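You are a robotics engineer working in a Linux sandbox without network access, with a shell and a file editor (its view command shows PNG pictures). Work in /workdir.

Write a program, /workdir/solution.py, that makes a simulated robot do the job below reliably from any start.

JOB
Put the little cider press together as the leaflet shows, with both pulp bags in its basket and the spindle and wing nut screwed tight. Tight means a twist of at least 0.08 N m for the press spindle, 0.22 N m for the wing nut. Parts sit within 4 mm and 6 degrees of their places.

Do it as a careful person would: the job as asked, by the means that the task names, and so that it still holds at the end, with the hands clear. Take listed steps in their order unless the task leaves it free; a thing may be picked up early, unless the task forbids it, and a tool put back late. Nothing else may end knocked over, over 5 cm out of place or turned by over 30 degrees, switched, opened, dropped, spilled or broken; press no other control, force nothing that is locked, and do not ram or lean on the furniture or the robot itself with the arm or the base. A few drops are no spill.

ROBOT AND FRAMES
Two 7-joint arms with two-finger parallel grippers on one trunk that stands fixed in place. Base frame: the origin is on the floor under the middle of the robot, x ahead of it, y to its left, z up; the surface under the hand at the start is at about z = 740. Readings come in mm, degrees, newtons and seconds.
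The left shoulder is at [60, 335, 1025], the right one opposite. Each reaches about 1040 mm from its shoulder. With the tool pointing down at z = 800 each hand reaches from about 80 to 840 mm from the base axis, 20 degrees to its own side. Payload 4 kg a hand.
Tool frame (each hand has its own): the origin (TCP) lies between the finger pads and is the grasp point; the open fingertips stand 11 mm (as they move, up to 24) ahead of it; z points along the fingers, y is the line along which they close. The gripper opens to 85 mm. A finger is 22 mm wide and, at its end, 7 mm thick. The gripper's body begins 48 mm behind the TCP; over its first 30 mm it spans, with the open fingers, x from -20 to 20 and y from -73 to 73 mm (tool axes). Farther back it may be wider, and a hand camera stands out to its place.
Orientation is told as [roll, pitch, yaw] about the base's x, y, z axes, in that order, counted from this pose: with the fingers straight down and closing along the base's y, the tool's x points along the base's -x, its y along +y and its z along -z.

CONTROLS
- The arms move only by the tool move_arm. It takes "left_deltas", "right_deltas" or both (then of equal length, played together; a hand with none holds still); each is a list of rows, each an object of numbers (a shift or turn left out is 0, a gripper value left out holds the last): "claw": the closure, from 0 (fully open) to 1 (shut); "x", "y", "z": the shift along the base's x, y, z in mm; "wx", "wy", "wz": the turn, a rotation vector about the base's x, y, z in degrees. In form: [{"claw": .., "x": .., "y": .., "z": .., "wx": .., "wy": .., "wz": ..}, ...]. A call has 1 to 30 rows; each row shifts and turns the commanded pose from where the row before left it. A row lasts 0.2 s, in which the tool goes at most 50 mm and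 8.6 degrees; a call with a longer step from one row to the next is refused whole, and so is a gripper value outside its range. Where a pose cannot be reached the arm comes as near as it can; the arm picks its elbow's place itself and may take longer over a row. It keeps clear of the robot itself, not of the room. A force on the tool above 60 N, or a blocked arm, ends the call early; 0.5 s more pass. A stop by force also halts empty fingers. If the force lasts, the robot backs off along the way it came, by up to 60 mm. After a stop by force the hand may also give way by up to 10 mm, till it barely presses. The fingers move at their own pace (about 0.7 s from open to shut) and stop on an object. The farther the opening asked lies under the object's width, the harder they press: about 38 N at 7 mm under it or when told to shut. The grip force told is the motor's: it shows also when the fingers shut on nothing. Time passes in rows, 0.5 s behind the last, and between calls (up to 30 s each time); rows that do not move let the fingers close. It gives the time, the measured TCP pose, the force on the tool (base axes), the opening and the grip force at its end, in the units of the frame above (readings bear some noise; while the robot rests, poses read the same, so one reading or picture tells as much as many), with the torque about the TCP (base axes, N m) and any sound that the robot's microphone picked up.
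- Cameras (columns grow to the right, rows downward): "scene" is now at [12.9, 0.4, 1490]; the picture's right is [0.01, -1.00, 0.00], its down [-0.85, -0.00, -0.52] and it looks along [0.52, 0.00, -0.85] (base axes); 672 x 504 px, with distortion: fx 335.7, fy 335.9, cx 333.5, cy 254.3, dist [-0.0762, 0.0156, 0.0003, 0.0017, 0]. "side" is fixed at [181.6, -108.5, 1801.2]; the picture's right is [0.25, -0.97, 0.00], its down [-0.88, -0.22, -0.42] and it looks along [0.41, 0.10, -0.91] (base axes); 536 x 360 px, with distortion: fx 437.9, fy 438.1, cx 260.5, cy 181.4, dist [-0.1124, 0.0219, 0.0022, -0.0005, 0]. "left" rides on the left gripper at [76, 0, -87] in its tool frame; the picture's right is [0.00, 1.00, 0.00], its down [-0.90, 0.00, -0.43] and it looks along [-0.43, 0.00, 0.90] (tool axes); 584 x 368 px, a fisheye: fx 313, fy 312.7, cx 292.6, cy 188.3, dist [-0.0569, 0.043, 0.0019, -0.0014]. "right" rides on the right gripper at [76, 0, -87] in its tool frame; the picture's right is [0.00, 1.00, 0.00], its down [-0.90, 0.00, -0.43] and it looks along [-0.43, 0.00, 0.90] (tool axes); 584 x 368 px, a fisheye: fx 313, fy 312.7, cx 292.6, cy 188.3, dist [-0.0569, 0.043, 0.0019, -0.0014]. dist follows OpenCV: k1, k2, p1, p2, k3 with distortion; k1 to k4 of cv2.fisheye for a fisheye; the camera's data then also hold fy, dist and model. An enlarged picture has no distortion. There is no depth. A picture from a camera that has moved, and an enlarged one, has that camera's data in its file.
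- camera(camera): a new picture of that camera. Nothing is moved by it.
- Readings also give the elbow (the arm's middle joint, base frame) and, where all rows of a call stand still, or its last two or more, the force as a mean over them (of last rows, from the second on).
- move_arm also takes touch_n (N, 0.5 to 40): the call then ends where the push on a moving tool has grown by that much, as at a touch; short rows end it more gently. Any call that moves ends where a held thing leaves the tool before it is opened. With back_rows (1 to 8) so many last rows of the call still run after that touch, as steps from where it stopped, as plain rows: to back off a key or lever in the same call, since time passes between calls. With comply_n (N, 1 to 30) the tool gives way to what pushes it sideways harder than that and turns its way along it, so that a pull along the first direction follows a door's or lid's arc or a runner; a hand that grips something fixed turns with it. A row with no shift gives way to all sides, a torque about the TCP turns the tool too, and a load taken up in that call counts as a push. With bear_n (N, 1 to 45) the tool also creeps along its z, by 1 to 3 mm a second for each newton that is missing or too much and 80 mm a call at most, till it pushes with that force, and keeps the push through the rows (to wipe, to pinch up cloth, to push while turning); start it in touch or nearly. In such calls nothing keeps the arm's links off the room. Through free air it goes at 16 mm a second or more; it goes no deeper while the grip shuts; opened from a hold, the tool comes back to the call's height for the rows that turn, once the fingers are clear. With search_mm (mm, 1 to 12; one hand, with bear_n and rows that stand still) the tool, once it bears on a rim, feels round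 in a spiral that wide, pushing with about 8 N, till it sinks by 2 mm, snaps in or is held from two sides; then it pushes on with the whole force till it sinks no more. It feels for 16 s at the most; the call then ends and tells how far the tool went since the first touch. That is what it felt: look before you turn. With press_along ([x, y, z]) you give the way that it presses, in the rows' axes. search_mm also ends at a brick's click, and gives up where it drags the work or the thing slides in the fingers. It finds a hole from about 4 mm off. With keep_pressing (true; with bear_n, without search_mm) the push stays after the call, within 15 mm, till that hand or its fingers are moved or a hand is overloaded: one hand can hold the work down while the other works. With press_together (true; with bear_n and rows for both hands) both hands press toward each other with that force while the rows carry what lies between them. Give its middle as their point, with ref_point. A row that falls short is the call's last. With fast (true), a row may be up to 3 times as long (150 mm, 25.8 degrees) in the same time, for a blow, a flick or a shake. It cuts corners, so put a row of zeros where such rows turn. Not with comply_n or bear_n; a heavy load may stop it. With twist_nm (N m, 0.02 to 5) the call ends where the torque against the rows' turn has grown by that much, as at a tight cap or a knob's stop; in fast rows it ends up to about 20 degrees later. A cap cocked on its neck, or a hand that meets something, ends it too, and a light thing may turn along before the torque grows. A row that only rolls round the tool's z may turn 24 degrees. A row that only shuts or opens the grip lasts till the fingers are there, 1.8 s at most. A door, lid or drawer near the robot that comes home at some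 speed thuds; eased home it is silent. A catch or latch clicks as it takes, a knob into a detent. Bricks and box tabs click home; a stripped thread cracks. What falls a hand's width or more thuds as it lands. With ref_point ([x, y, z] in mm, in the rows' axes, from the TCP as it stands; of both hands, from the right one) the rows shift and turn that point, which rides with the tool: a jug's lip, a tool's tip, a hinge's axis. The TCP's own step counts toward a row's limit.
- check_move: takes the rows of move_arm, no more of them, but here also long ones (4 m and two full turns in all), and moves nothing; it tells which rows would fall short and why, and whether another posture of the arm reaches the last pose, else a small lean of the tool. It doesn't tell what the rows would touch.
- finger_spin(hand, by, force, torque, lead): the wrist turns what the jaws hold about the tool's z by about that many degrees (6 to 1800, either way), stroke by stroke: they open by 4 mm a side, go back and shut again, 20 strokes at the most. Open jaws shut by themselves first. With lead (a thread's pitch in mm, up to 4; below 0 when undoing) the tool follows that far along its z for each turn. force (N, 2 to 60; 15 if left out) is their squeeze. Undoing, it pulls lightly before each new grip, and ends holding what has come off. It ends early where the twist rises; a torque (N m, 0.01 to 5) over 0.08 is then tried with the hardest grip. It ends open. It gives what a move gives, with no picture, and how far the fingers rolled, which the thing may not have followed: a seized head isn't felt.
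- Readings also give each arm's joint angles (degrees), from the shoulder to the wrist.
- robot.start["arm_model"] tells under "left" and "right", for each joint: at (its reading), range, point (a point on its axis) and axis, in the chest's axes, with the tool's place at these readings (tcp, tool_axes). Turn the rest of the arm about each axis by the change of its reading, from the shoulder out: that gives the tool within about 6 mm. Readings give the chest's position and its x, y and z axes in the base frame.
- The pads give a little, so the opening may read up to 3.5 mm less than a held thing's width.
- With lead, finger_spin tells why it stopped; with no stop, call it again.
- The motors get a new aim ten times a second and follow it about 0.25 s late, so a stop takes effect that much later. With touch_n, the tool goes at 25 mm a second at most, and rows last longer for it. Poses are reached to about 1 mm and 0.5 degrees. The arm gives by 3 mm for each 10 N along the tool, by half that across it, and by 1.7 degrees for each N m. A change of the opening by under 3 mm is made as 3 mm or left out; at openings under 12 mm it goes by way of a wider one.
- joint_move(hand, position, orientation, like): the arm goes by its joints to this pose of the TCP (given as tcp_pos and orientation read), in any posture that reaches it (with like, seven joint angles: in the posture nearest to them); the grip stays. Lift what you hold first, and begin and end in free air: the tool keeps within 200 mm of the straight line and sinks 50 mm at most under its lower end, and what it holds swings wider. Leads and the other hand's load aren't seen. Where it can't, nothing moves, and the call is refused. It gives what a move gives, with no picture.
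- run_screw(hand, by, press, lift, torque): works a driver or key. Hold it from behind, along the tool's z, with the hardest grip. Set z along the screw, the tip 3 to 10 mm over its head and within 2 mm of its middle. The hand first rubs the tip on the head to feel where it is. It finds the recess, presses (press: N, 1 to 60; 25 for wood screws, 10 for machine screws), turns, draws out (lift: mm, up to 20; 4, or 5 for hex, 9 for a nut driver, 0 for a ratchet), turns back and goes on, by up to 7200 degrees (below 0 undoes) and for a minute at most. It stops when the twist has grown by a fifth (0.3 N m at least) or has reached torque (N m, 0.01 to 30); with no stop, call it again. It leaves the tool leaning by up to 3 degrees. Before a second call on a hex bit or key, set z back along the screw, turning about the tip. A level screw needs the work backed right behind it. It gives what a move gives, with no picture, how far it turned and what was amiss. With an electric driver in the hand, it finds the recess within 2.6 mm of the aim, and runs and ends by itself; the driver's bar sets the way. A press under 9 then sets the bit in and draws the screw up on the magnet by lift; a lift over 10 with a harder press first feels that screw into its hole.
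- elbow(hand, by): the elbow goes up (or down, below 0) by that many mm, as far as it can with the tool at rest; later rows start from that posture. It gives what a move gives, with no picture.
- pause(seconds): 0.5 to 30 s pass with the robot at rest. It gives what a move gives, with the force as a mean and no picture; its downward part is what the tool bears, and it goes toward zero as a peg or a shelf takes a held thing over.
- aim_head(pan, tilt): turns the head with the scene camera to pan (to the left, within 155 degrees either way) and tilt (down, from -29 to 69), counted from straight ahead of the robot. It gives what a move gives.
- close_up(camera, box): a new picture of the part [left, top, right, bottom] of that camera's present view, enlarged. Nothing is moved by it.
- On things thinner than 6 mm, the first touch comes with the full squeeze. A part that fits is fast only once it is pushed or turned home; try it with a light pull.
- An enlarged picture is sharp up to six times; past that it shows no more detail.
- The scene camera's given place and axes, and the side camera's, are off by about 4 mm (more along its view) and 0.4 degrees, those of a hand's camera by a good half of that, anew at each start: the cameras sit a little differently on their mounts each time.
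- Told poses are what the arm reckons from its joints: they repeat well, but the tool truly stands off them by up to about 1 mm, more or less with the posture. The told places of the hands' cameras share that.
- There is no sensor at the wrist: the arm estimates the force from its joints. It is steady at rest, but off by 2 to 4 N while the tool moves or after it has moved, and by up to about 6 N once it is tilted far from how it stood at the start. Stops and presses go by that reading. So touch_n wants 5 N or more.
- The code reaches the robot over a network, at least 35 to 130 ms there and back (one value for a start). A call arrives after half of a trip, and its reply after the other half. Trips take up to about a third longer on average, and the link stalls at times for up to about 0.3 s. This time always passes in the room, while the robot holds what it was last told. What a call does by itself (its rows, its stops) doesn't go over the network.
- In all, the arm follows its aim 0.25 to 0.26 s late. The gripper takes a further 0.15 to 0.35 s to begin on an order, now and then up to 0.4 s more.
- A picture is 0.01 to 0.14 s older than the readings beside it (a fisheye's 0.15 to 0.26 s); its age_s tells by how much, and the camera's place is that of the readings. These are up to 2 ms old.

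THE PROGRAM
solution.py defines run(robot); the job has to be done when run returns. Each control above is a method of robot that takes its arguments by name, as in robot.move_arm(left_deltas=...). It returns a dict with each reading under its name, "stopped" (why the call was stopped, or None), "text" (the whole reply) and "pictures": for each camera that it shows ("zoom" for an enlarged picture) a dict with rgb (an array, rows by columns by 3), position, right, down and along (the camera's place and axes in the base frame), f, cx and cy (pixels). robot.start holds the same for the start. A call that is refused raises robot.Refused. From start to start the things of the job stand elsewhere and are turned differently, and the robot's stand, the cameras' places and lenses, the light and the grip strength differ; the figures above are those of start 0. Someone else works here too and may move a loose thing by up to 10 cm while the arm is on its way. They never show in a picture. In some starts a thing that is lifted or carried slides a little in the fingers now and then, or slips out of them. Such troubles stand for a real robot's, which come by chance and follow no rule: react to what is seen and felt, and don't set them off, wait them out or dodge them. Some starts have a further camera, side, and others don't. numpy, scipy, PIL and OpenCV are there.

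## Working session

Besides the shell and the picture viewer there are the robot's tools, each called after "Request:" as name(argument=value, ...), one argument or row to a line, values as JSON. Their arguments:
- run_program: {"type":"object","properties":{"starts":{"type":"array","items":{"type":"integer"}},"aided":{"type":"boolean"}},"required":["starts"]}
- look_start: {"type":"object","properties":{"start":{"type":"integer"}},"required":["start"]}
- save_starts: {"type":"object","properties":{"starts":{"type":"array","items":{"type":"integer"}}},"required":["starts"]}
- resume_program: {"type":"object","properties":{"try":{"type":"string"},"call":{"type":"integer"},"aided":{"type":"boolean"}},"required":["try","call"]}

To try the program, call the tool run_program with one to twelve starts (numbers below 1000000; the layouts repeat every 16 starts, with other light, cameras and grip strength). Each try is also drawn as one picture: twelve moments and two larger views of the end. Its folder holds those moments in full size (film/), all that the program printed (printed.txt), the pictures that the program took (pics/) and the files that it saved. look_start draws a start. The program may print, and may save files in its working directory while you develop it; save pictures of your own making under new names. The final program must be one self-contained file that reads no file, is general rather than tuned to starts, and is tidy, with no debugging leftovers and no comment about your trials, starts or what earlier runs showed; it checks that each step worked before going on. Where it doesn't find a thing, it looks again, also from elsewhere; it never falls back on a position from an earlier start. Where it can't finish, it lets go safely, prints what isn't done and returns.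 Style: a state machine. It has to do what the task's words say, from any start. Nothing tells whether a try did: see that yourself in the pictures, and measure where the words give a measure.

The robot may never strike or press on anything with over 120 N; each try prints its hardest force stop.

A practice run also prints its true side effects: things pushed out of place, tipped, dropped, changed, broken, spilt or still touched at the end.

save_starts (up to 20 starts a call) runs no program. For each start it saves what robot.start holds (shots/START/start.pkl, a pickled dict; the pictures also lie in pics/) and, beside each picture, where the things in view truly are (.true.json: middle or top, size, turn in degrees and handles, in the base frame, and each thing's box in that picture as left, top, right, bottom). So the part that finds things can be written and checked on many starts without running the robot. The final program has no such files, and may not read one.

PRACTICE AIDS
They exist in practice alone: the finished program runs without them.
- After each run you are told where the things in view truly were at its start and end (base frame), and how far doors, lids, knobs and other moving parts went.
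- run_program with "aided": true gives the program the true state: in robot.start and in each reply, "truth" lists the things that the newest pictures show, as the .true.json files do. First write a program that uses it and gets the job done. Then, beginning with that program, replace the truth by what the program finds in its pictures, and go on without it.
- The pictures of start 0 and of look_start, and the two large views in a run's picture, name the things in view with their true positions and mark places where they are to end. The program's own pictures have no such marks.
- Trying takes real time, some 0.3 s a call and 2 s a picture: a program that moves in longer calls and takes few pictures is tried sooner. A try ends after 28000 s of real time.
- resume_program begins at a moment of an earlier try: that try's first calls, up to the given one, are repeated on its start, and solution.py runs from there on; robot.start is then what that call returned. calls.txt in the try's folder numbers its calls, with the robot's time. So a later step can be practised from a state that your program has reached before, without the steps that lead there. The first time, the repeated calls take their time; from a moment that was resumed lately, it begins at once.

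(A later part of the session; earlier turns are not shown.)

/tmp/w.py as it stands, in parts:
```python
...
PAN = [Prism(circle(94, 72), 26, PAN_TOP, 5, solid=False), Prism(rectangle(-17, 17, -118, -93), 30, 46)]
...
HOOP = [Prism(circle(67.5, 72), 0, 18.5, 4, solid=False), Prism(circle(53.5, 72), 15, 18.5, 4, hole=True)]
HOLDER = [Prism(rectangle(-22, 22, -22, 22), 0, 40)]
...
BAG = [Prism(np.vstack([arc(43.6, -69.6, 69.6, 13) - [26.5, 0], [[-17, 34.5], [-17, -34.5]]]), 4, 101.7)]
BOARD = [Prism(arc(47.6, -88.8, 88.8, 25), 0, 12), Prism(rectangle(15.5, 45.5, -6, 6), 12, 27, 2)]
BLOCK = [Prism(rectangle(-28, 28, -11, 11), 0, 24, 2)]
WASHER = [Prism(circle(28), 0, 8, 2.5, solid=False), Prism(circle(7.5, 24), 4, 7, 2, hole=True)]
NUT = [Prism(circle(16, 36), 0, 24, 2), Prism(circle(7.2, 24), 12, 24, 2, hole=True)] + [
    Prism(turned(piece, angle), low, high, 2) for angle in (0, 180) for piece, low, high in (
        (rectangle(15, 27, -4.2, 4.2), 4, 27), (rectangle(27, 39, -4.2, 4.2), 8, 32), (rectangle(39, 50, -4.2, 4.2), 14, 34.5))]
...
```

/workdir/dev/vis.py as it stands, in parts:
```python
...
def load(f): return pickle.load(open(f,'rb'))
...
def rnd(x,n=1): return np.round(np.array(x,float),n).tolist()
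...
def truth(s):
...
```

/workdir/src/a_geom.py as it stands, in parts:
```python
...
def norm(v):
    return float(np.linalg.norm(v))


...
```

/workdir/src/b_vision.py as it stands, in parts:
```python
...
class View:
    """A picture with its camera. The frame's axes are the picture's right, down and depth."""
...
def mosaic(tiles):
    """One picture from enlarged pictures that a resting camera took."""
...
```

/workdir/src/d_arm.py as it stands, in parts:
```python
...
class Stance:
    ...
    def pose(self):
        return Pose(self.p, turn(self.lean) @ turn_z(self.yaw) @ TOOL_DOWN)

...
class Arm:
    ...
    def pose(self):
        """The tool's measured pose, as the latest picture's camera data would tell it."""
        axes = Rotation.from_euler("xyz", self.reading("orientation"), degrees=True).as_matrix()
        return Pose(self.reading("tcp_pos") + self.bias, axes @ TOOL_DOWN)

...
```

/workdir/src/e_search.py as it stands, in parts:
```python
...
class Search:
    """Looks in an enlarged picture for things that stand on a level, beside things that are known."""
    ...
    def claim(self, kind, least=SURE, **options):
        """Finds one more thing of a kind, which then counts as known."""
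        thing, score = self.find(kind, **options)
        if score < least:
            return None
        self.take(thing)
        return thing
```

```bash
cd /workdir; ls runs; ls runs/022_start16 | head; ls /tmp/s*.png; cat dev/e11.py; cat dev/e5.py dev/e6.py dev/gen.py dev/t2.py
```

```text
002_start8
003_start8
004_start8
005_start8
006_start13
006_start4
006_start8
007_start8
008_start8
009_start8
010_start8
011_start8
012_start8
013_start8
014_start8
015_start8
016_start8
017_start8
018_start8
019_start8
020_start8
021_start8
022_start16
022_start17
022_start18
022_start19
022_start21
022_start22
022_start23
022_start25
022_start26
022_start27
022_start30
022_start31
calls.txt
film
film.png
mosaic.pkl
mosaic.png
pics
printed.txt
solution.py
/tmp/s16.png
/tmp/s17.png
/tmp/s18.png
/tmp/s19.png
/tmp/s21.png
/tmp/s22.png
/tmp/s23.png
/tmp/s25.png
/tmp/s26.png
/tmp/s27.png
/tmp/s30.png
/tmp/s31.png
def run(robot):
    watchdog()
    link=Link(robot); L=Arm(link,'left'); R=Arm(link,'right')
    for A in (L,R): A.move(Stance([320,450*A.side,1060],60*A.side))
    link.call('aim_head',pan=0,tilt=52)
    whole=View(link.call('camera',camera='scene')['pictures']['scene'])
    tiles=[link.enlarge('scene',whole,[(x,y+dy,z) for x,z in ((370,740),(920,820)) for dy in (-200,200)]) for y in (400,0,-400)]
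    m=mosaic(tiles); _pk.dump(m,open('mosaic.pkl','wb')); cv2.imwrite('mosaic.png',m['rgb'][:,:,::-1])
class Ld:
    def __init__(s,w): s.width=w; s.kind=s; s.name='x'
def run(robot):
    link=Link(robot); L=Arm(link,'left'); R=Arm(link,'right'); L.mount=vec(2.13,.5,-5.3,0,-.15,-.31)
    R.move(Stance([320,-450,1060],-60))
    pan=Pose.at(589.1,104.2,740,-15.7); rack=Pose.at(492.5,360,740)
    seats=sorted([Pose.at(*(SOCKET_RADIUS*heading(a)[:2]),PAN_FLOOR,a) for a in SOCKET_BEARINGS],key=lambda s:-norm((pan*s).p-L.shoulder))
    done=[]
    L.move(Stance([470,330,1010],90),opening=24)
    for k,(slot,seat) in enumerate(zip(RACK_SLOTS,seats)):
        st=rack*slot; g=Stance(st(vec(0,0,112)),90)
        L.move(g.at_height(1010),g.at_height(895)); 
        v=L.look(around(st(vec(0,0,90)),30,28)); f,q=fit([v],STAVE,st,spreads=(3,3,0,0,0,2),reaches=(3,1.5,.8)); keep('pre%d'%k,v,(STAVE,f))
        g=Stance(f(vec(0,0,112)),90); L.settle(g.at_height(895)); L.feel(g); L.set_opening(0); hold=L.pose.inverse()*f; L.load=Ld(10)
        print(k,'rack',ps(f),round(q,2))
        opts=[]
        for flip in (0,180):
            s=L.stance_for(pan*seat*Pose.at(yaw=flip)*hold.inverse())
            if L.reaches(s): opts.append((sum(norm((pan*d).p[:2]-(s.pose*CAMERA).p[:2])<55 for d in done),abs(s.yaw-120),flip,s))
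        _,_,flip,s=min(opts,key=lambda o:o[:2]); se=seat*Pose.at(yaw=flip)
        L.move(g.at_height(900),pace=12); L.move(g.at_height(1005),s.at_height(1005),s.shifted(UP*50)); L.move(s.shifted(UP*22),pace=12)
        for it in range(3):
            held=L.pose*hold
            v=L.look(np.vstack([around((pan*se)(vec(0,0,18)),45),held(vec(0,0,122))]),[(STAVE,pan*d) for d in done])
            held,q2=fit([v],STAVE[:1],v.tool*hold,spreads=(1,1.5,1,1,.5,.5),reaches=(3,1.5,.8,.5)); h2=v.tool.inverse()*held
            v.screens.append((STAVE,held)); pan,q=fit([v],SOCKETS,pan,spreads=(3,3,0,0,0,1),reaches=(2,1.2,.7),contrast=RED); v.screens.pop()
            if it==0: keep('over%d'%k,v,(STAVE[:1],held),(SOCKETS,pan))
            e=(pan*se).inverse()*held
            print('   pan',ps(pan),round(q,2),'held',rnd((hold.inverse()*h2).p),rnd(turn_vector((hold.inverse()*h2).R)),round(q2,2),'err',rnd(e.p,2),rnd(turn_vector(e.R)),tr(link,'stave',held.p+[0,0,59]))
            s=Stance.of(pan*se*h2.inverse(),s.yaw)
            if norm(e.p[:2])<.25: break
            L.settle(s.shifted(UP*21),.25)
            if norm(e.p[:2])<1: break
        L.feel(s.shifted(-UP*2),6,3); e=(pan*se).inverse()*L.pose*h2; print('   touch',rnd(e.p,2))
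        if e.p[2]>6:
            t0=link.readings['t']; L.bear(10,search_mm=2.5); e=(pan*se).inverse()*L.pose*h2; print('   search',round(link.readings['t']-t0,1),rnd(e.p,2))
        L.load=None; L.set_opening(24); L.move(L.stance.shifted(UP*45),pace=12); done.append(seat); L.move(L.goal.at_height(1000))
    L.move(L.facing(pan(vec(0,0,154)),230,100,20),opening=85); v=L.look(around(pan(vec(0,0,154)),70)); keep('ring',v,*[(STAVE,pan*d) for d in done])
def run(robot):
    link,L,R=begin(robot)
    pan=Pose.at(589.1,104.3,740,-15.6); staves=[(STAVE,pan*Pose.at(*(SOCKET_RADIUS*heading(a)[:2]),PAN_FLOOR,a)) for a in SOCKET_BEARINGS]
    hoop=Pose.at(712,432,740)
    yaw=-15.6+90
    rad=heading(yaw+90)
    g=Stance(hoop.p+rad*60+UP*(18.5-11+23.6),yaw)
    L.move(L.stance.at_height(1020),g.at_height(1020),g.at_height(850),opening=30)
    v=L.look(around(hoop.p,75,20)); hoop,q=fit([v],HOOP,hoop,(10,10,0,0,0,0)); keep('hoop0',v,(HOOP,hoop)); print('hoop',ps(hoop),q)
    g=Stance(hoop.p+rad*60+UP*(18.5-11+23.6),yaw)
    L.move(g.at_height(800)); L.feel(g); say(L,'down'); L.set_opening(0); say(L,'shut'); hold=L.pose.inverse()*hoop
    L.feel(g.shifted(UP*15),20); say(L,'lift'); 
    v=L.look(around((L.pose*hold).p,75,20)); h,q=fit([v],HOOP,v.tool*hold,(3,3,3,3,3,0)); keep('hoop1',v,(HOOP,h)); print('held',ps(h),q,ps(v.tool*hold))
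    hold=v.tool.inverse()*h
    seat=Pose(pan(vec(0,0,BASKET_TOP-15)),hoop.R)
    s=Stance.of(seat*hold.inverse(),yaw)
    L.move(L.goal.at_height(1010),s.at_height(1010),s.shifted(UP*25)); say(L,'above')
    v=L.look(around((L.pose*hold).p,75,20)); h,q=fit([v],HOOP,v.tool*hold,(3,3,3,3,3,0)); keep('hoop2',v,(HOOP,h),*staves); print('held',ps(h),q,ps(v.tool*hold),tr(link,'hoop',h.p))
    hold=v.tool.inverse()*h;s=Stance.of(seat*hold.inverse(),yaw)
    L.settle(s.shifted(UP*20)); L.feel(s,6,3); say(L,'touch'); print(ps(L.pose*hold))
    v=L.look(around((L.pose*hold).p,75,20)); keep('hoop3',v,(HOOP,v.tool*hold)); print(tr(link,'hoop',h.p))
    L.set_opening(26); say(L,'open'); L.feel(L.stance.shifted(UP*20),15); L.move(L.goal.at_height(1000))
    v=L.look(around(seat.p,75,20)); h,q=fit([v],HOOP,seat,(3,3,3,3,3,0)); keep('hoop4',v,(HOOP,h)); print('seated',ps(h),q,tr(link,'hoop',h.p))
    # spindle
    sp=Pose.at(666.6,265.7,746)
    g=Stance(sp.p+UP*(180-12),150)
    L.move(g.at_height(1000)); L.move(g.at_height(965))
    v=L.look(around(sp.p,30,185)); f,q=fit([v],SPINDLE,sp,(3,3,3,1,1,0)); keep('sp0',v,(SPINDLE,f)); print('spindle',ps(f),q)
    g=Stance(f(vec(0,0,180-12)),150); L.settle(g.at_height(960)); L.feel(g); L.set_opening(0); say(L,'shut'); hold=L.pose.inverse()*f
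    L.feel(g.shifted(UP*45),15); say(L,'lift'); L.move(L.goal.at_height(1000)); say(L,'up')
    v=L.look(around((L.pose*hold).p,20,185)); keep('sp1',v,(SPINDLE,v.tool*hold))
    R.move(Stance([450,-100,1020],-150)); 
    s=Stance.of(Pose(pan(vec(0,0,BASKET_TOP+20)),f.R)*hold.inverse(),150)
    L.move(L.goal.at_height(s.p[2]),s); say(L,'over pan')
    robot.aim_head(pan=10,tilt=45); p=robot.camera(camera='scene')['pictures']['scene']; w=View(p)
    z=View(link.enlarge('scene',w,around((L.pose*hold).p,20,60))); keep('sp_side',z,(SPINDLE,L.pose*hold))
    v=L.look(around((L.pose*hold).p,20,40)); keep('sp2',v,(SPINDLE,v.tool*hold))
    L.move(L.goal.shifted(-UP*(BASKET_TOP+20-PAN_FLOOR-15)),pace=15)
    v=L.look(around((L.pose*hold).p,30,40)); keep('sp3',v,(SPINDLE,v.tool*hold))
    v=L.look(around((L.pose*hold).p,30,180)); keep('sp4',v,(SPINDLE,v.tool*hold))
def grasp(x,y,tipz,yaw,width,lean=0):
    R=turn_z(yaw)@turn([0,lean,0])@TOOL_DOWN
    return Pose(vec(x,y,tipz+11*abs(np.sin(np.radians(lean))))-R[:,2]*fingertip(width),R)
def put(link,A,name,shape,pose,grasps,seat,width,wide,hover,drop=0,look=(60,30),release=None,top=900):
    for g in grasps:
        a,b=A.stance_for(pose*g),A.stance_for(seat*g)
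        if A.reaches(a) and A.reaches(a.shifted(UP*70)) and A.reaches(b.shifted(UP*(top-seat.p[2])),-6): break
    else: print('no grasp',name); return
    print(name,A.name,'yaws',a.yaw,b.yaw,rnd(a.lean),rnd(b.lean))
    def high(s):
        s=s.at_height(1075)
        for _ in range(12):
            if norm(A.wrist(s.pose)-A.shoulder)<724: break
            s=s.shifted(10*unit(flat(A.shoulder-s.p)))
        return s
    A.move(high(A.stance),high(a),a.shifted(UP*60),opening=wide)
    v=A.look(around(pose.p,*look)); pose,q=fit([v],shape,pose,(10,10,0,0,0,10)); keep(name+'0',v,(shape,pose)); print('  found',ps(pose),round(q,2))
    a=A.stance_for(pose*g); A.move(a.shifted(UP*30)); A.settle(a.shifted(UP*25)); A.feel(a); A.set_opening(0); say(A,'  shut'); hold=A.pose.inverse()*pose
    A.move(a.shifted(UP*20),pace=10)
    v=A.look(around((A.pose*hold).p,*look)); h,q=fit([v],shape,v.tool*hold,(2,2,1,2,2,3)); keep(name+'1',v,(shape,h)); print('  held',ps(h),round(q,2),ps(v.tool*hold),tr(link,name[:3],h.p)); hold=v.tool.inverse()*h
    b=A.stance_for(seat*hold.inverse())
    A.move(high(a),high(b),b.shifted(UP*(top-seat.p[2])))
    A.move(b.shifted(UP*hover),pace=10) if hover<top-seat.p[2] else None
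    v=A.look(around((A.pose*hold).p,*look)); h,q=fit([v],shape,v.tool*hold,(1,1,1,1,1,1),reaches=(2,1,.6)); keep(name+'2',v,(shape,h)); print('  held',ps(h),round(q,2),ps(v.tool*hold),tr(link,name[:3],h.p)); hold=v.tool.inverse()*h
    b=A.stance_for(seat*hold.inverse()); A.settle(b.shifted(UP*hover))
    A.feel(b.shifted(UP*drop),6,4); say(A,'  down'); print('  at',ps(A.pose*hold),tr(link,name[:3],h.p))
    v=A.look(around((A.pose*hold).p,*look)); keep(name+'3',v,(shape,v.tool*hold))
    if release is False: return hold
    A.set_opening(release or width+8); say(A,'  open'); A.feel(A.stance.shifted(UP*15),15); A.move(A.goal.shifted(UP*45),pace=15)
    v=A.look(around(seat.p,*look)); keep(name+'4',v,(shape,seat)); print('  seat',ps(seat),tr(link,name[:3],seat.p))
    A.move(high(A.goal))
def park(A): A.move(Stance([320,450*A.side,1060],60*A.side))
exec(open('/workdir/dev/vis.py').read())
src=open('/workdir/dev/t1.py').read(); exec(src[src.index('def sockets'):src.index("d='/workdir")])
RED=vec(1,0,0.5); S=sockets(45.5,48.75,59.3,62.6,17.2,19.7)
for d,P0 in (('006_start8',Pose.at(588,103,740,-16)),('006_start4',Pose.at(518,112,740,-175)),('006_start13',Pose.at(580,43,740,-89))):
  for h in 'LR':
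    pics=[load(f'/workdir/runs/{d}/cal{h}{i}.pkl') for i in range(8)]; E=[]; zz=[]
    for p in pics:
        v=View(p); best=None
        for dz in (0,8,-8):
            pose,q=fit([v],S,P0.shifted(dz*unit(v.eye-P0.p)),reaches=(5,4,3,1.5,.8),contrast=RED,spreads=(20,20,10,0,0,10))
            if best is None or q>best[1]: best=pose,q
            if q>.85: break
        pose,q=best; zz.append('%.1f@%d(%.2f)'%(pose.p[2]-740,norm(v.eye-P0(vec(0,0,54))),q))
        if q>.7: E.append(Edges(v,S,pose,.8,RED))
    f0=[e.view.focal.copy() for e in E]
    for fs in (0,10):
        class SP(Pose):
            def __call__(s,X): return Pose.__call__(s,(X-vec(0,0,54))*s.k+vec(0,0,54))
        def sp_(P,k): q=SP(P.p,P.R); q.k=1+k/100; return q
        def mis(s):
            for e,f in zip(E,f0): e.view.focal=f*(1+s[12]/100)
            return np.concatenate([e.misses(sp_(P0.nudged(s[6:12]),s[13]),e.view.told.nudged(s[:6]))*e.weights for e in E])
        sp=[5,5,15,1,1,1,20,20,10,0,0,10,fs,10]
        s=solve(mis,sp,3); s=s+solve(lambda t:mis(s+t),sp,.3)
        print('  ',np.round(s[:6],2),np.round(s[12:],2),ps(P0.nudged(s[6:12])),round(np.median(np.abs(mis(s))),3))
        if not fs: print('      ',*[np.round(solve(lambda t:e.misses(sp_(P0.nudged(s[6:12]).nudged(t),s[13]),e.view.told.nudged(s[:6])),ON_LEVEL,.3)[[0,1,5]],1) for e in E])
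```

View /tmp/s18.png

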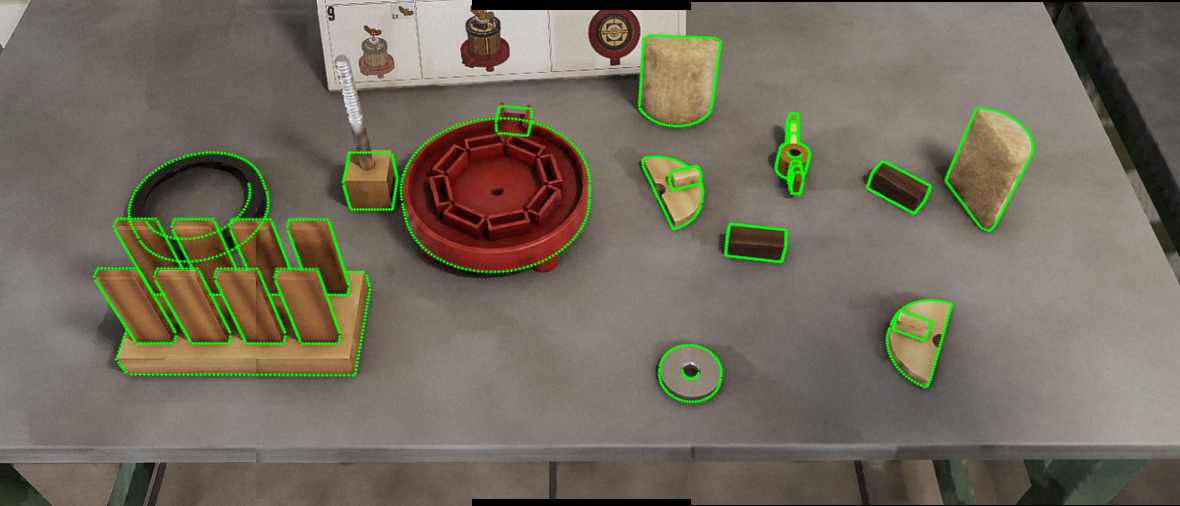

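View /tmp/s25.png

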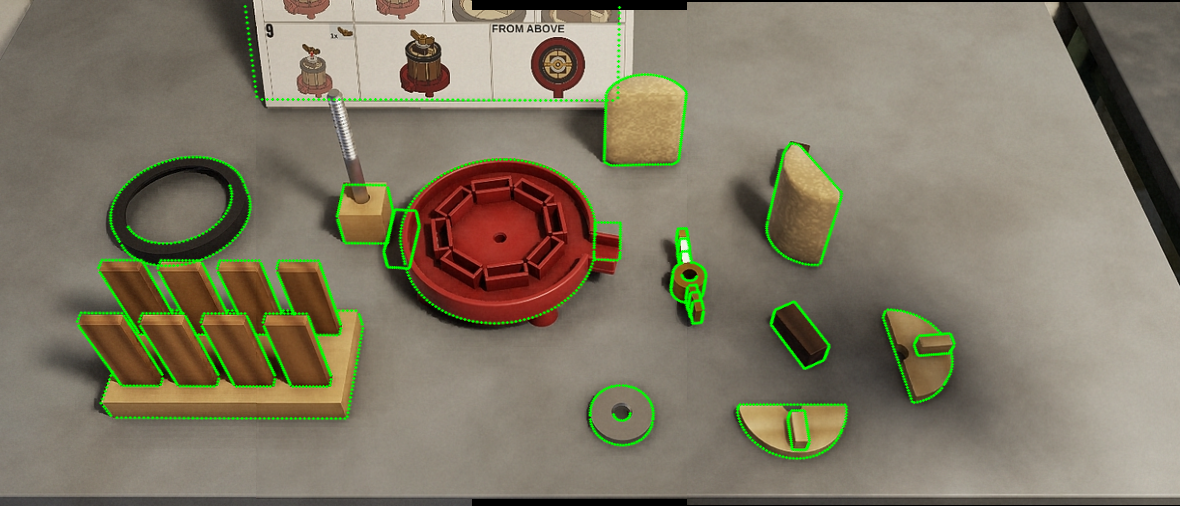

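```bash
cd /workdir; cat shots/8/pics/000_scene.true.json | head -c 1500; echo; cat > /tmp/lay.py <<'E'
exec(open('/workdir/dev/vis.py').read())
for s in range(16):
    T=truth(s); d=load(f'/workdir/shots/{s}/start.pkl')
    print(s,' '.join('%s(%.0f,%.0f,%.0f)'%(k[:3],p.p[0],p.p[1],p.yaw) for k,p in T if k!='stave'), 'st',rnd(np.mean([p.p for k,p in T if k=='stave'],0),0), list(d['pictures']), d['left_tcp_pos'], d['right_tcp_pos'])
E
timeout 100 python3 /tmp/lay.py; cat runs/022_start25/printed.txt | head -20; cat runs/012_start8/calls.txt | tail -15
```

```text
{"time_s": 0.0, "things": [{"name": "cider press pan", "centre": [585.0, 92.0, 767.0], "size": [188.0, 212.0, 54.0], "yaw": -16.0, "tilt": 0, "foot_top_z": [740.0, 794.0], "box": [284, 219, 359, 279]}, {"name": "oak stave", "centre": [465.0, 435.0, 805.0], "size": [34.0, 10.0, 118.0], "yaw": -90.0, "tilt": 0, "foot_top_z": [746.0, 864.0], "box": [174, 251, 200, 275]}, {"name": "oak stave", "centre": [465.0, 385.0, 805.0], "size": [34.0, 10.0, 118.0], "yaw": -90.0, "tilt": 0, "foot_top_z": [746.0, 864.0], "box": [193, 253, 218, 277]}, {"name": "oak stave", "centre": [465.0, 335.0, 805.0], "size": [34.0, 10.0, 118.0], "yaw": -90.0, "tilt": 0, "foot_top_z": [746.0, 864.0], "box": [212, 253, 235, 279]}, {"name": "oak stave", "centre": [465.0, 285.0, 805.0], "size": [34.0, 10.0, 118.0], "yaw": -90.0, "tilt": 0, "foot_top_z": [746.0, 864.0], "box": [231, 255, 253, 281]}, {"name": "oak stave", "centre": [520.0, 435.0, 805.0], "size": [34.0, 10.0, 118.0], "yaw": -90.0, "tilt": 0, "foot_top_z": [746.0, 864.0], "box": [183, 234, 205, 257]}, {"name": "oak stave", "centre": [520.0, 385.0, 805.0], "size": [34.0, 10.0, 118.0], "yaw": -90.0, "tilt": 0, "foot_top_z": [746.0, 864.0], "box": [201, 236, 221, 261]}, {"name": "oak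 stave", "centre": [520.0, 335.0, 805.0], "size": [34.0, 10.0, 118.0], "yaw": -90.0, "tilt": 0, "foot_top_z": [746.0, 864.0], "box": [219, 237, 239, 262]}, {"name": "oak stave", "centre": [520.0, 285.0, 805.0], "size": [34.0, 10.0, 118.0], "yaw": -90.0, "tilt": 0, "foot_
0 pan(535,-21,-172) hoo(703,282,2) bag(735,-206,-134) boa(680,-466,-102) blo(785,-353,101) bag(732,-28,-151) boa(474,-199,-155) blo(600,-198,102) st [494.0, 260.0, 746.0] ['scene', 'right', 'left', 'side'] [518.1, 164.1, 1039.0] [458.4, -292.8, 1087.0]
1 pan(513,170,-92) hoo(658,445,171) bag(662,91,8) boa(581,-315,49) blo(448,-201,91) bag(638,-57,150) boa(496,42,-79) blo(402,-11,76) st [442.0, 410.0, 746.0] ['scene', 'right', 'left', 'side'] [469.6, 274.2, 1061.5] [454.6, -67.5, 1034.9]
2 pan(689,81,82) hoo(695,393,-97) bag(834,-113,175) boa(714,-87,-72) blo(715,-342,45) bag(704,-425,-73) boa(520,-342,65) blo(639,-182,84) st [544.0, 310.0, 746.0] ['scene', 'right', 'left', 'side'] [414.9, 198.2, 1109.2] [421.4, -183.7, 1092.4]
3 pan(498,89,165) hoo(626,478,7) bag(783,-140,146) boa(417,-401,80) blo(693,-288,68) bag(649,-117,-29) boa(487,-256,-135) blo(598,-300,-55) st [444.0, 360.0, 746.0] ['scene', 'right', 'left', 'side'] [415.3, 195.3, 1099.3] [436.6, -143.9, 1046.5]
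4 pan(518,112,-175) hoo(641,461,65) bag(536,-80,-20) boa(340,-35,-92) blo(365,34,87) bag(629,-382,-69) boa(358,-153,-92) blo(491,-371,-5) st [394.0, 360.0, 746.0] ['scene', 'right', 'left', 'side'] [462.8, 410.6, 1036.3] [372.8, -50.1, 1100.4]
5 pan(497,108,-90) hoo(608,456,94) bag(571,-47,122) boa(290,169,-6) blo(404,-135,99) bag(441,-265,-179) boa(595,-347,15) blo(674,-91,-55) st [394.0, 410.0, 746.0] ['scene', 'right', 'left', 'side'] [455.8, 295.9, 1084.1] [446.2, -111.1, 1047.8]
6 pan(592,162,95) hoo(722,420,-98) bag(740,-6,27) boa(641,-37,-123) blo(523,-21,97) bag(466,-261,-41) boa(440,-101,90) blo(444,-146,21) st [494.0, 410.0, 746.0] ['scene', 'right', 'left', 'side'] [455.1, 297.7, 1068.7] [450.6, -87.4, 1082.6]
7 pan(671,91,1) hoo(658,348,27) bag(726,-123,116) boa(460,-154,-1) blo(656,-400,132) bag(464,-335,-176) boa(487,-29,166) blo(715,-268,123) st [492.0, 310.0, 746.0] ['scene', 'right', 'left', 'side'] [415.9, 195.2, 1098.3] [423.9, -178.4, 1095.5]
8 pan(588,104,-16) hoo(712,432,-67) bag(547,-92,107) boa(605,-250,-80) blo(564,-185,-55) bag(463,-268,-55) boa(471,-146,-90) blo(450,-392,-169) st [492.0, 360.0, 746.0] ['scene', 'right', 'left', 'side'] [471.5, 270.1, 1064.3] [433.5, -153.2, 1058.6]
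9 pan(624,75,-12) hoo(684,411,56) bag(647,-216,115) boa(451,-193,180) blo(741,-234,160) bag(773,-71,2) boa(506,-301,-85) blo(525,-210,30) st [494.0, 310.0, 746.0] ['scene', 'right', 'left', 'side'] [496.1, 222.3, 1048.3] [447.1, -106.1, 1081.3]
10 pan(482,163,79) hoo(655,489,-127) bag(687,25,6) boa(555,-107,43) blo(447,-205,74) bag(335,-112,158) boa(752,-137,-160) blo(432,-44,2) st [442.0, 410.0, 746.0] ['scene', 'right', 'left', 'side'] [452.0, 301.2, 1067.7] [452.1, -79.6, 1030.7]
11 pan(599,194,114) hoo(735,487,-167) bag(799,138,-145) boa(492,-13,152) blo(465,-162,30) bag(576,-37,-117) boa(497,-279,-54) blo(709,-231,84) st [544.0, 460.0, 746.0] ['scene', 'right', 'left', 'side'] [483.4, 460.9, 1066.2] [453.3, -73.4, 1061.9]
12 pan(457,185,71) hoo(628,512,108) bag(656,49,-151) boa(494,-31,40) blo(693,-104,-75) bag(398,-17,-9) boa(682,190,143) blo(510,-150,-42) st [444.0, 460.0, 746.0] ['scene', 'right', 'left', 'side'] [469.7, 414.8, 1041.6] [376.2, -6.6, 1042.0]
13 pan(580,43,-89) hoo(679,418,20) bag(560,-149,156) boa(444,-23,-180) blo(490,-121,-106) bag(641,-229,179) boa(426,94,175) blo(738,-293,-33) st [494.0, 310.0, 746.0] ['scene', 'right', 'left', 'side'] [483.9, 247.8, 1017.9] [518.4, -163.3, 1037.4]
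14 pan(608,67,-83) hoo(757,449,97) bag(794,40,32) boa(532,-102,-69) blo(797,-162,17) bag(736,-299,-18) boa(584,-198,-94) blo(742,-66,-88) st [542.0, 310.0, 746.0] ['scene', 'right', 'left', 'side'] [501.6, 208.8, 1013.8] [510.8, -185.2, 1006.2]
15 pan(496,201,-1) hoo(671,477,26) bag(653,-107,166) boa(696,114,83) blo(587,-198,121) bag(453,-183,-147) boa(651,-287,-106) blo(553,14,-25) st [494.0, 410.0, 746.0] ['scene', 'right', 'left', 'side'] [456.6, 358.3, 1089.7] [455.6, -61.6, 1016.4]
373 731.7 s move_arm
374 731.8 s close_up
375 736.6 s move_arm
376 738.3 s move_arm
377 738.4 s close_up
378 739.4 s move_arm
379 740.4 s move_arm
380 741.4 s move_arm
381 743.4 s move_arm
382 743.5 s close_up
383 744.6 s move_arm
384 746.0 s move_arm
385 747.4 s move_arm
386 747.5 s close_up
387 748.9 s move_arm
```

View /workdir/start0/pics/000_scene.png

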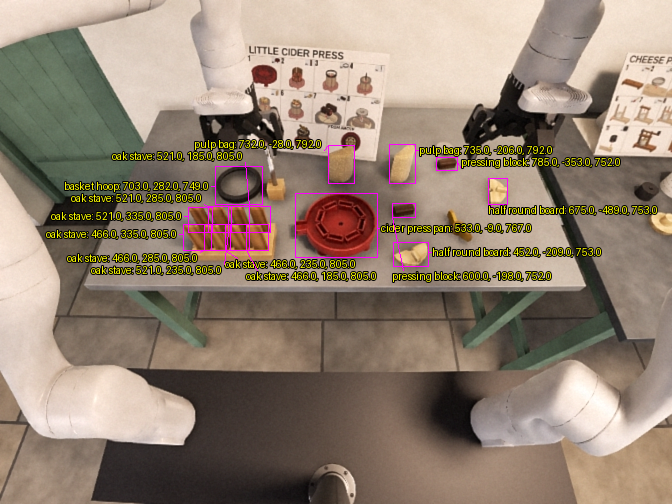

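View /workdir/runs/012_start8/film.png

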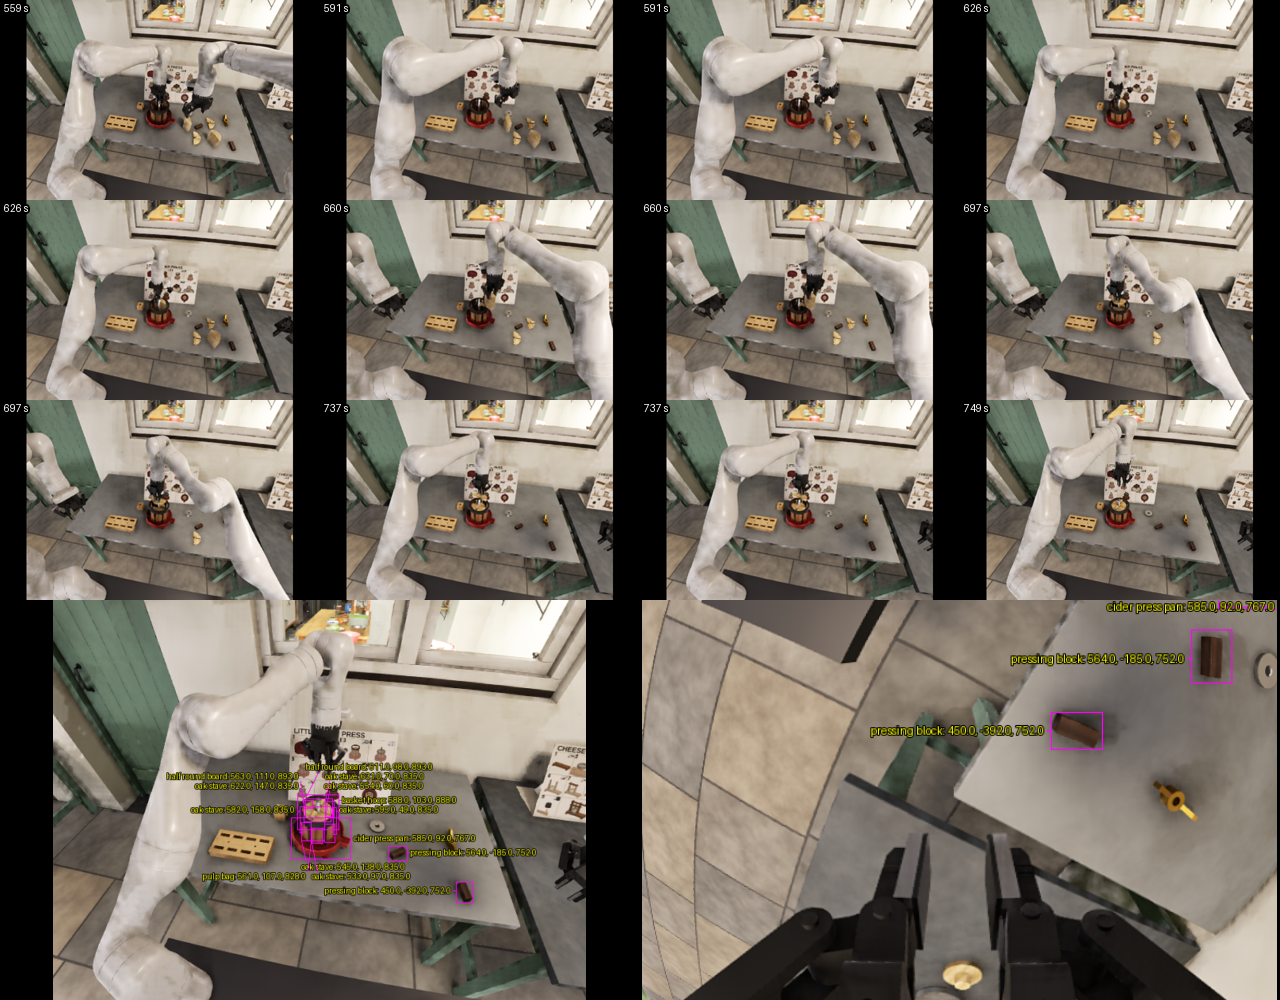

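```bash
cd /workdir; cat > /tmp/h.py <<'E'
exec(open('/workdir/dev/vis.py').read())
for f in sorted(glob.glob('/workdir/runs/022_start*/mosaic.pkl')):
    s=int(f.split('start')[1].split('/')[0]); v=View(load(f)); S=Search(v,740.); out=[]
    for kind,n in ((PAN,1),(FULL_RACK,1),(BAG,2),(HOLDER,1),(HOOP,1),(BOARD,2),(BLOCK,2),(NUT,1),(WASHER,1)):
        for i in range(n):
            th=S.claim(kind)
            if th and kind in (HOLDER,NUT,WASHER): out.append('%s %s L%.0f R%.0f'%(kind.name,rnd(th.pose.p[:2],0),norm(th.pose.p[:2]-[60,335]),norm(th.pose.p[:2]-[60,-335])))
    print(s,v.size,out)
E
timeout 300 python3 /tmp/h.py; python3 - <<'E'
from PIL import Image; import glob
for f in sorted(glob.glob('/workdir/runs/022_start25/pics/*.png'))+sorted(glob.glob('/workdir/runs/012_start8/pics/*.png'))[:6]: print(f,Image.open(f).size)
E
cat runs/011_start8/printed.txt | cut -c1-400 | tail -12; ls runs/006_start8
```

```text
16 [1561.  508.] ['spindle holder [666.0, 169.0] L628 R788', 'wing nut [537.0, -332.0] L820 R477', 'washer [858.0, -354.0] L1054 R798']
17 [1558.  508.] ['spindle holder [618.0, 327.0] L558 R866', 'wing nut [663.0, -168.0] L785 R625', 'washer [446.0, -276.0] L723 R390']
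18 [1559.  506.] ['spindle holder [715.0, 219.0] L666 R859', 'wing nut [753.0, -228.0] L893 R701', 'washer [490.0, -100.0] L612 R490']
19 [1562.  506.] ['spindle holder [621.0, 275.0] L564 R829', 'wing nut [687.0, 33.0] L696 R727', 'washer [457.0, -155.0] L631 R436']
21 [1557.  506.] ['spindle holder [558.0, 311.0] L499 R816', 'wing nut [632.0, -194.0] L779 R589']
22 [1561.  506.] ['spindle holder [664.0, 313.0] L604 R886', 'wing nut [745.0, -251.0] L901 R690', 'washer [605.0, -238.0] L791 R553']
23 [1557.  506.] ['spindle holder [670.0, 222.0] L620 R826', 'wing nut [600.0, -130.0] L713 R577', 'washer [561.0, -256.0] L775 R507']
25 [1555.  506.] ['spindle holder [670.0, 218.0] L621 R823', 'wing nut [588.0, -106.0] L688 R575', 'washer [446.0, -38.0] L536 R487']
26 [1556.  506.] ['spindle holder [623.0, 316.0] L563 R861', 'wing nut [539.0, 1.0] L584 R585', 'washer [615.0, -259.0] L813 R561']
27 [1556.  506.] ['spindle holder [725.0, 364.0] L665 R964', 'wing nut [704.0, -140.0] L801 R673', 'washer [736.0, -5.0] L756 R752']
30 [1559.  506.] ['spindle holder [716.0, 203.0] L669 R848', 'wing nut [839.0, -357.0] L1042 R780', 'washer [586.0, -330.0] L848 R526']
31 [1556.  506.] ['spindle holder [674.0, 315.0] L614 R894', 'wing nut [761.0, -85.0] L817 R745', 'washer [757.0, -233.0] L899 R705']
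/workdir/runs/022_start25/pics/000_left.png (584, 368)
/workdir/runs/022_start25/pics/000_right.png (584, 368)
/workdir/runs/022_start25/pics/000_scene.png (672, 504)
/workdir/runs/022_start25/pics/000_side.png (536, 360)
/workdir/runs/022_start25/pics/005_scene.png (672, 504)
/workdir/runs/022_start25/pics/006_zoom.png (672, 506)
/workdir/runs/022_start25/pics/007_zoom.png (672, 506)
/workdir/runs/022_start25/pics/008_zoom.png (672, 506)
/workdir/runs/012_start8/pics/334_left.png (584, 368)
/workdir/runs/012_start8/pics/335_right.png (584, 368)
/workdir/runs/012_start8/pics/337_zoom.png (584, 584)
/workdir/runs/012_start8/pics/345_zoom.png (584, 584)
/workdir/runs/012_start8/pics/347_zoom.png (584, 584)
/workdir/runs/012_start8/pics/354_zoom.png (584, 584)
no reach 1
no reach 3
calL0.pkl
calL0.png
calL1.pkl
calL1.png
calL2.pkl
calL2.png
calL3.pkl
calL3.png
calL4.pkl
calL4.png
calL5.pkl
calL5.png
calL6.pkl
calL6.png
calL7.pkl
calL7.png
calR0.pkl
calR0.png
calR1.pkl
calR1.png
calR2.pkl
calR2.png
calR3.pkl
calR3.png
calR4.pkl
calR4.png
calR5.pkl
calR5.png
calR6.pkl
calR6.png
calR7.pkl
calR7.png
calls.txt
film
film.png
pics
printed.txt
scene.pkl
scene.png
solution.py
span.pkl
span.png
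tile0.pkl
tile0.png
tile1.pkl
tile1.png
tile2.pkl
tile2.png
```

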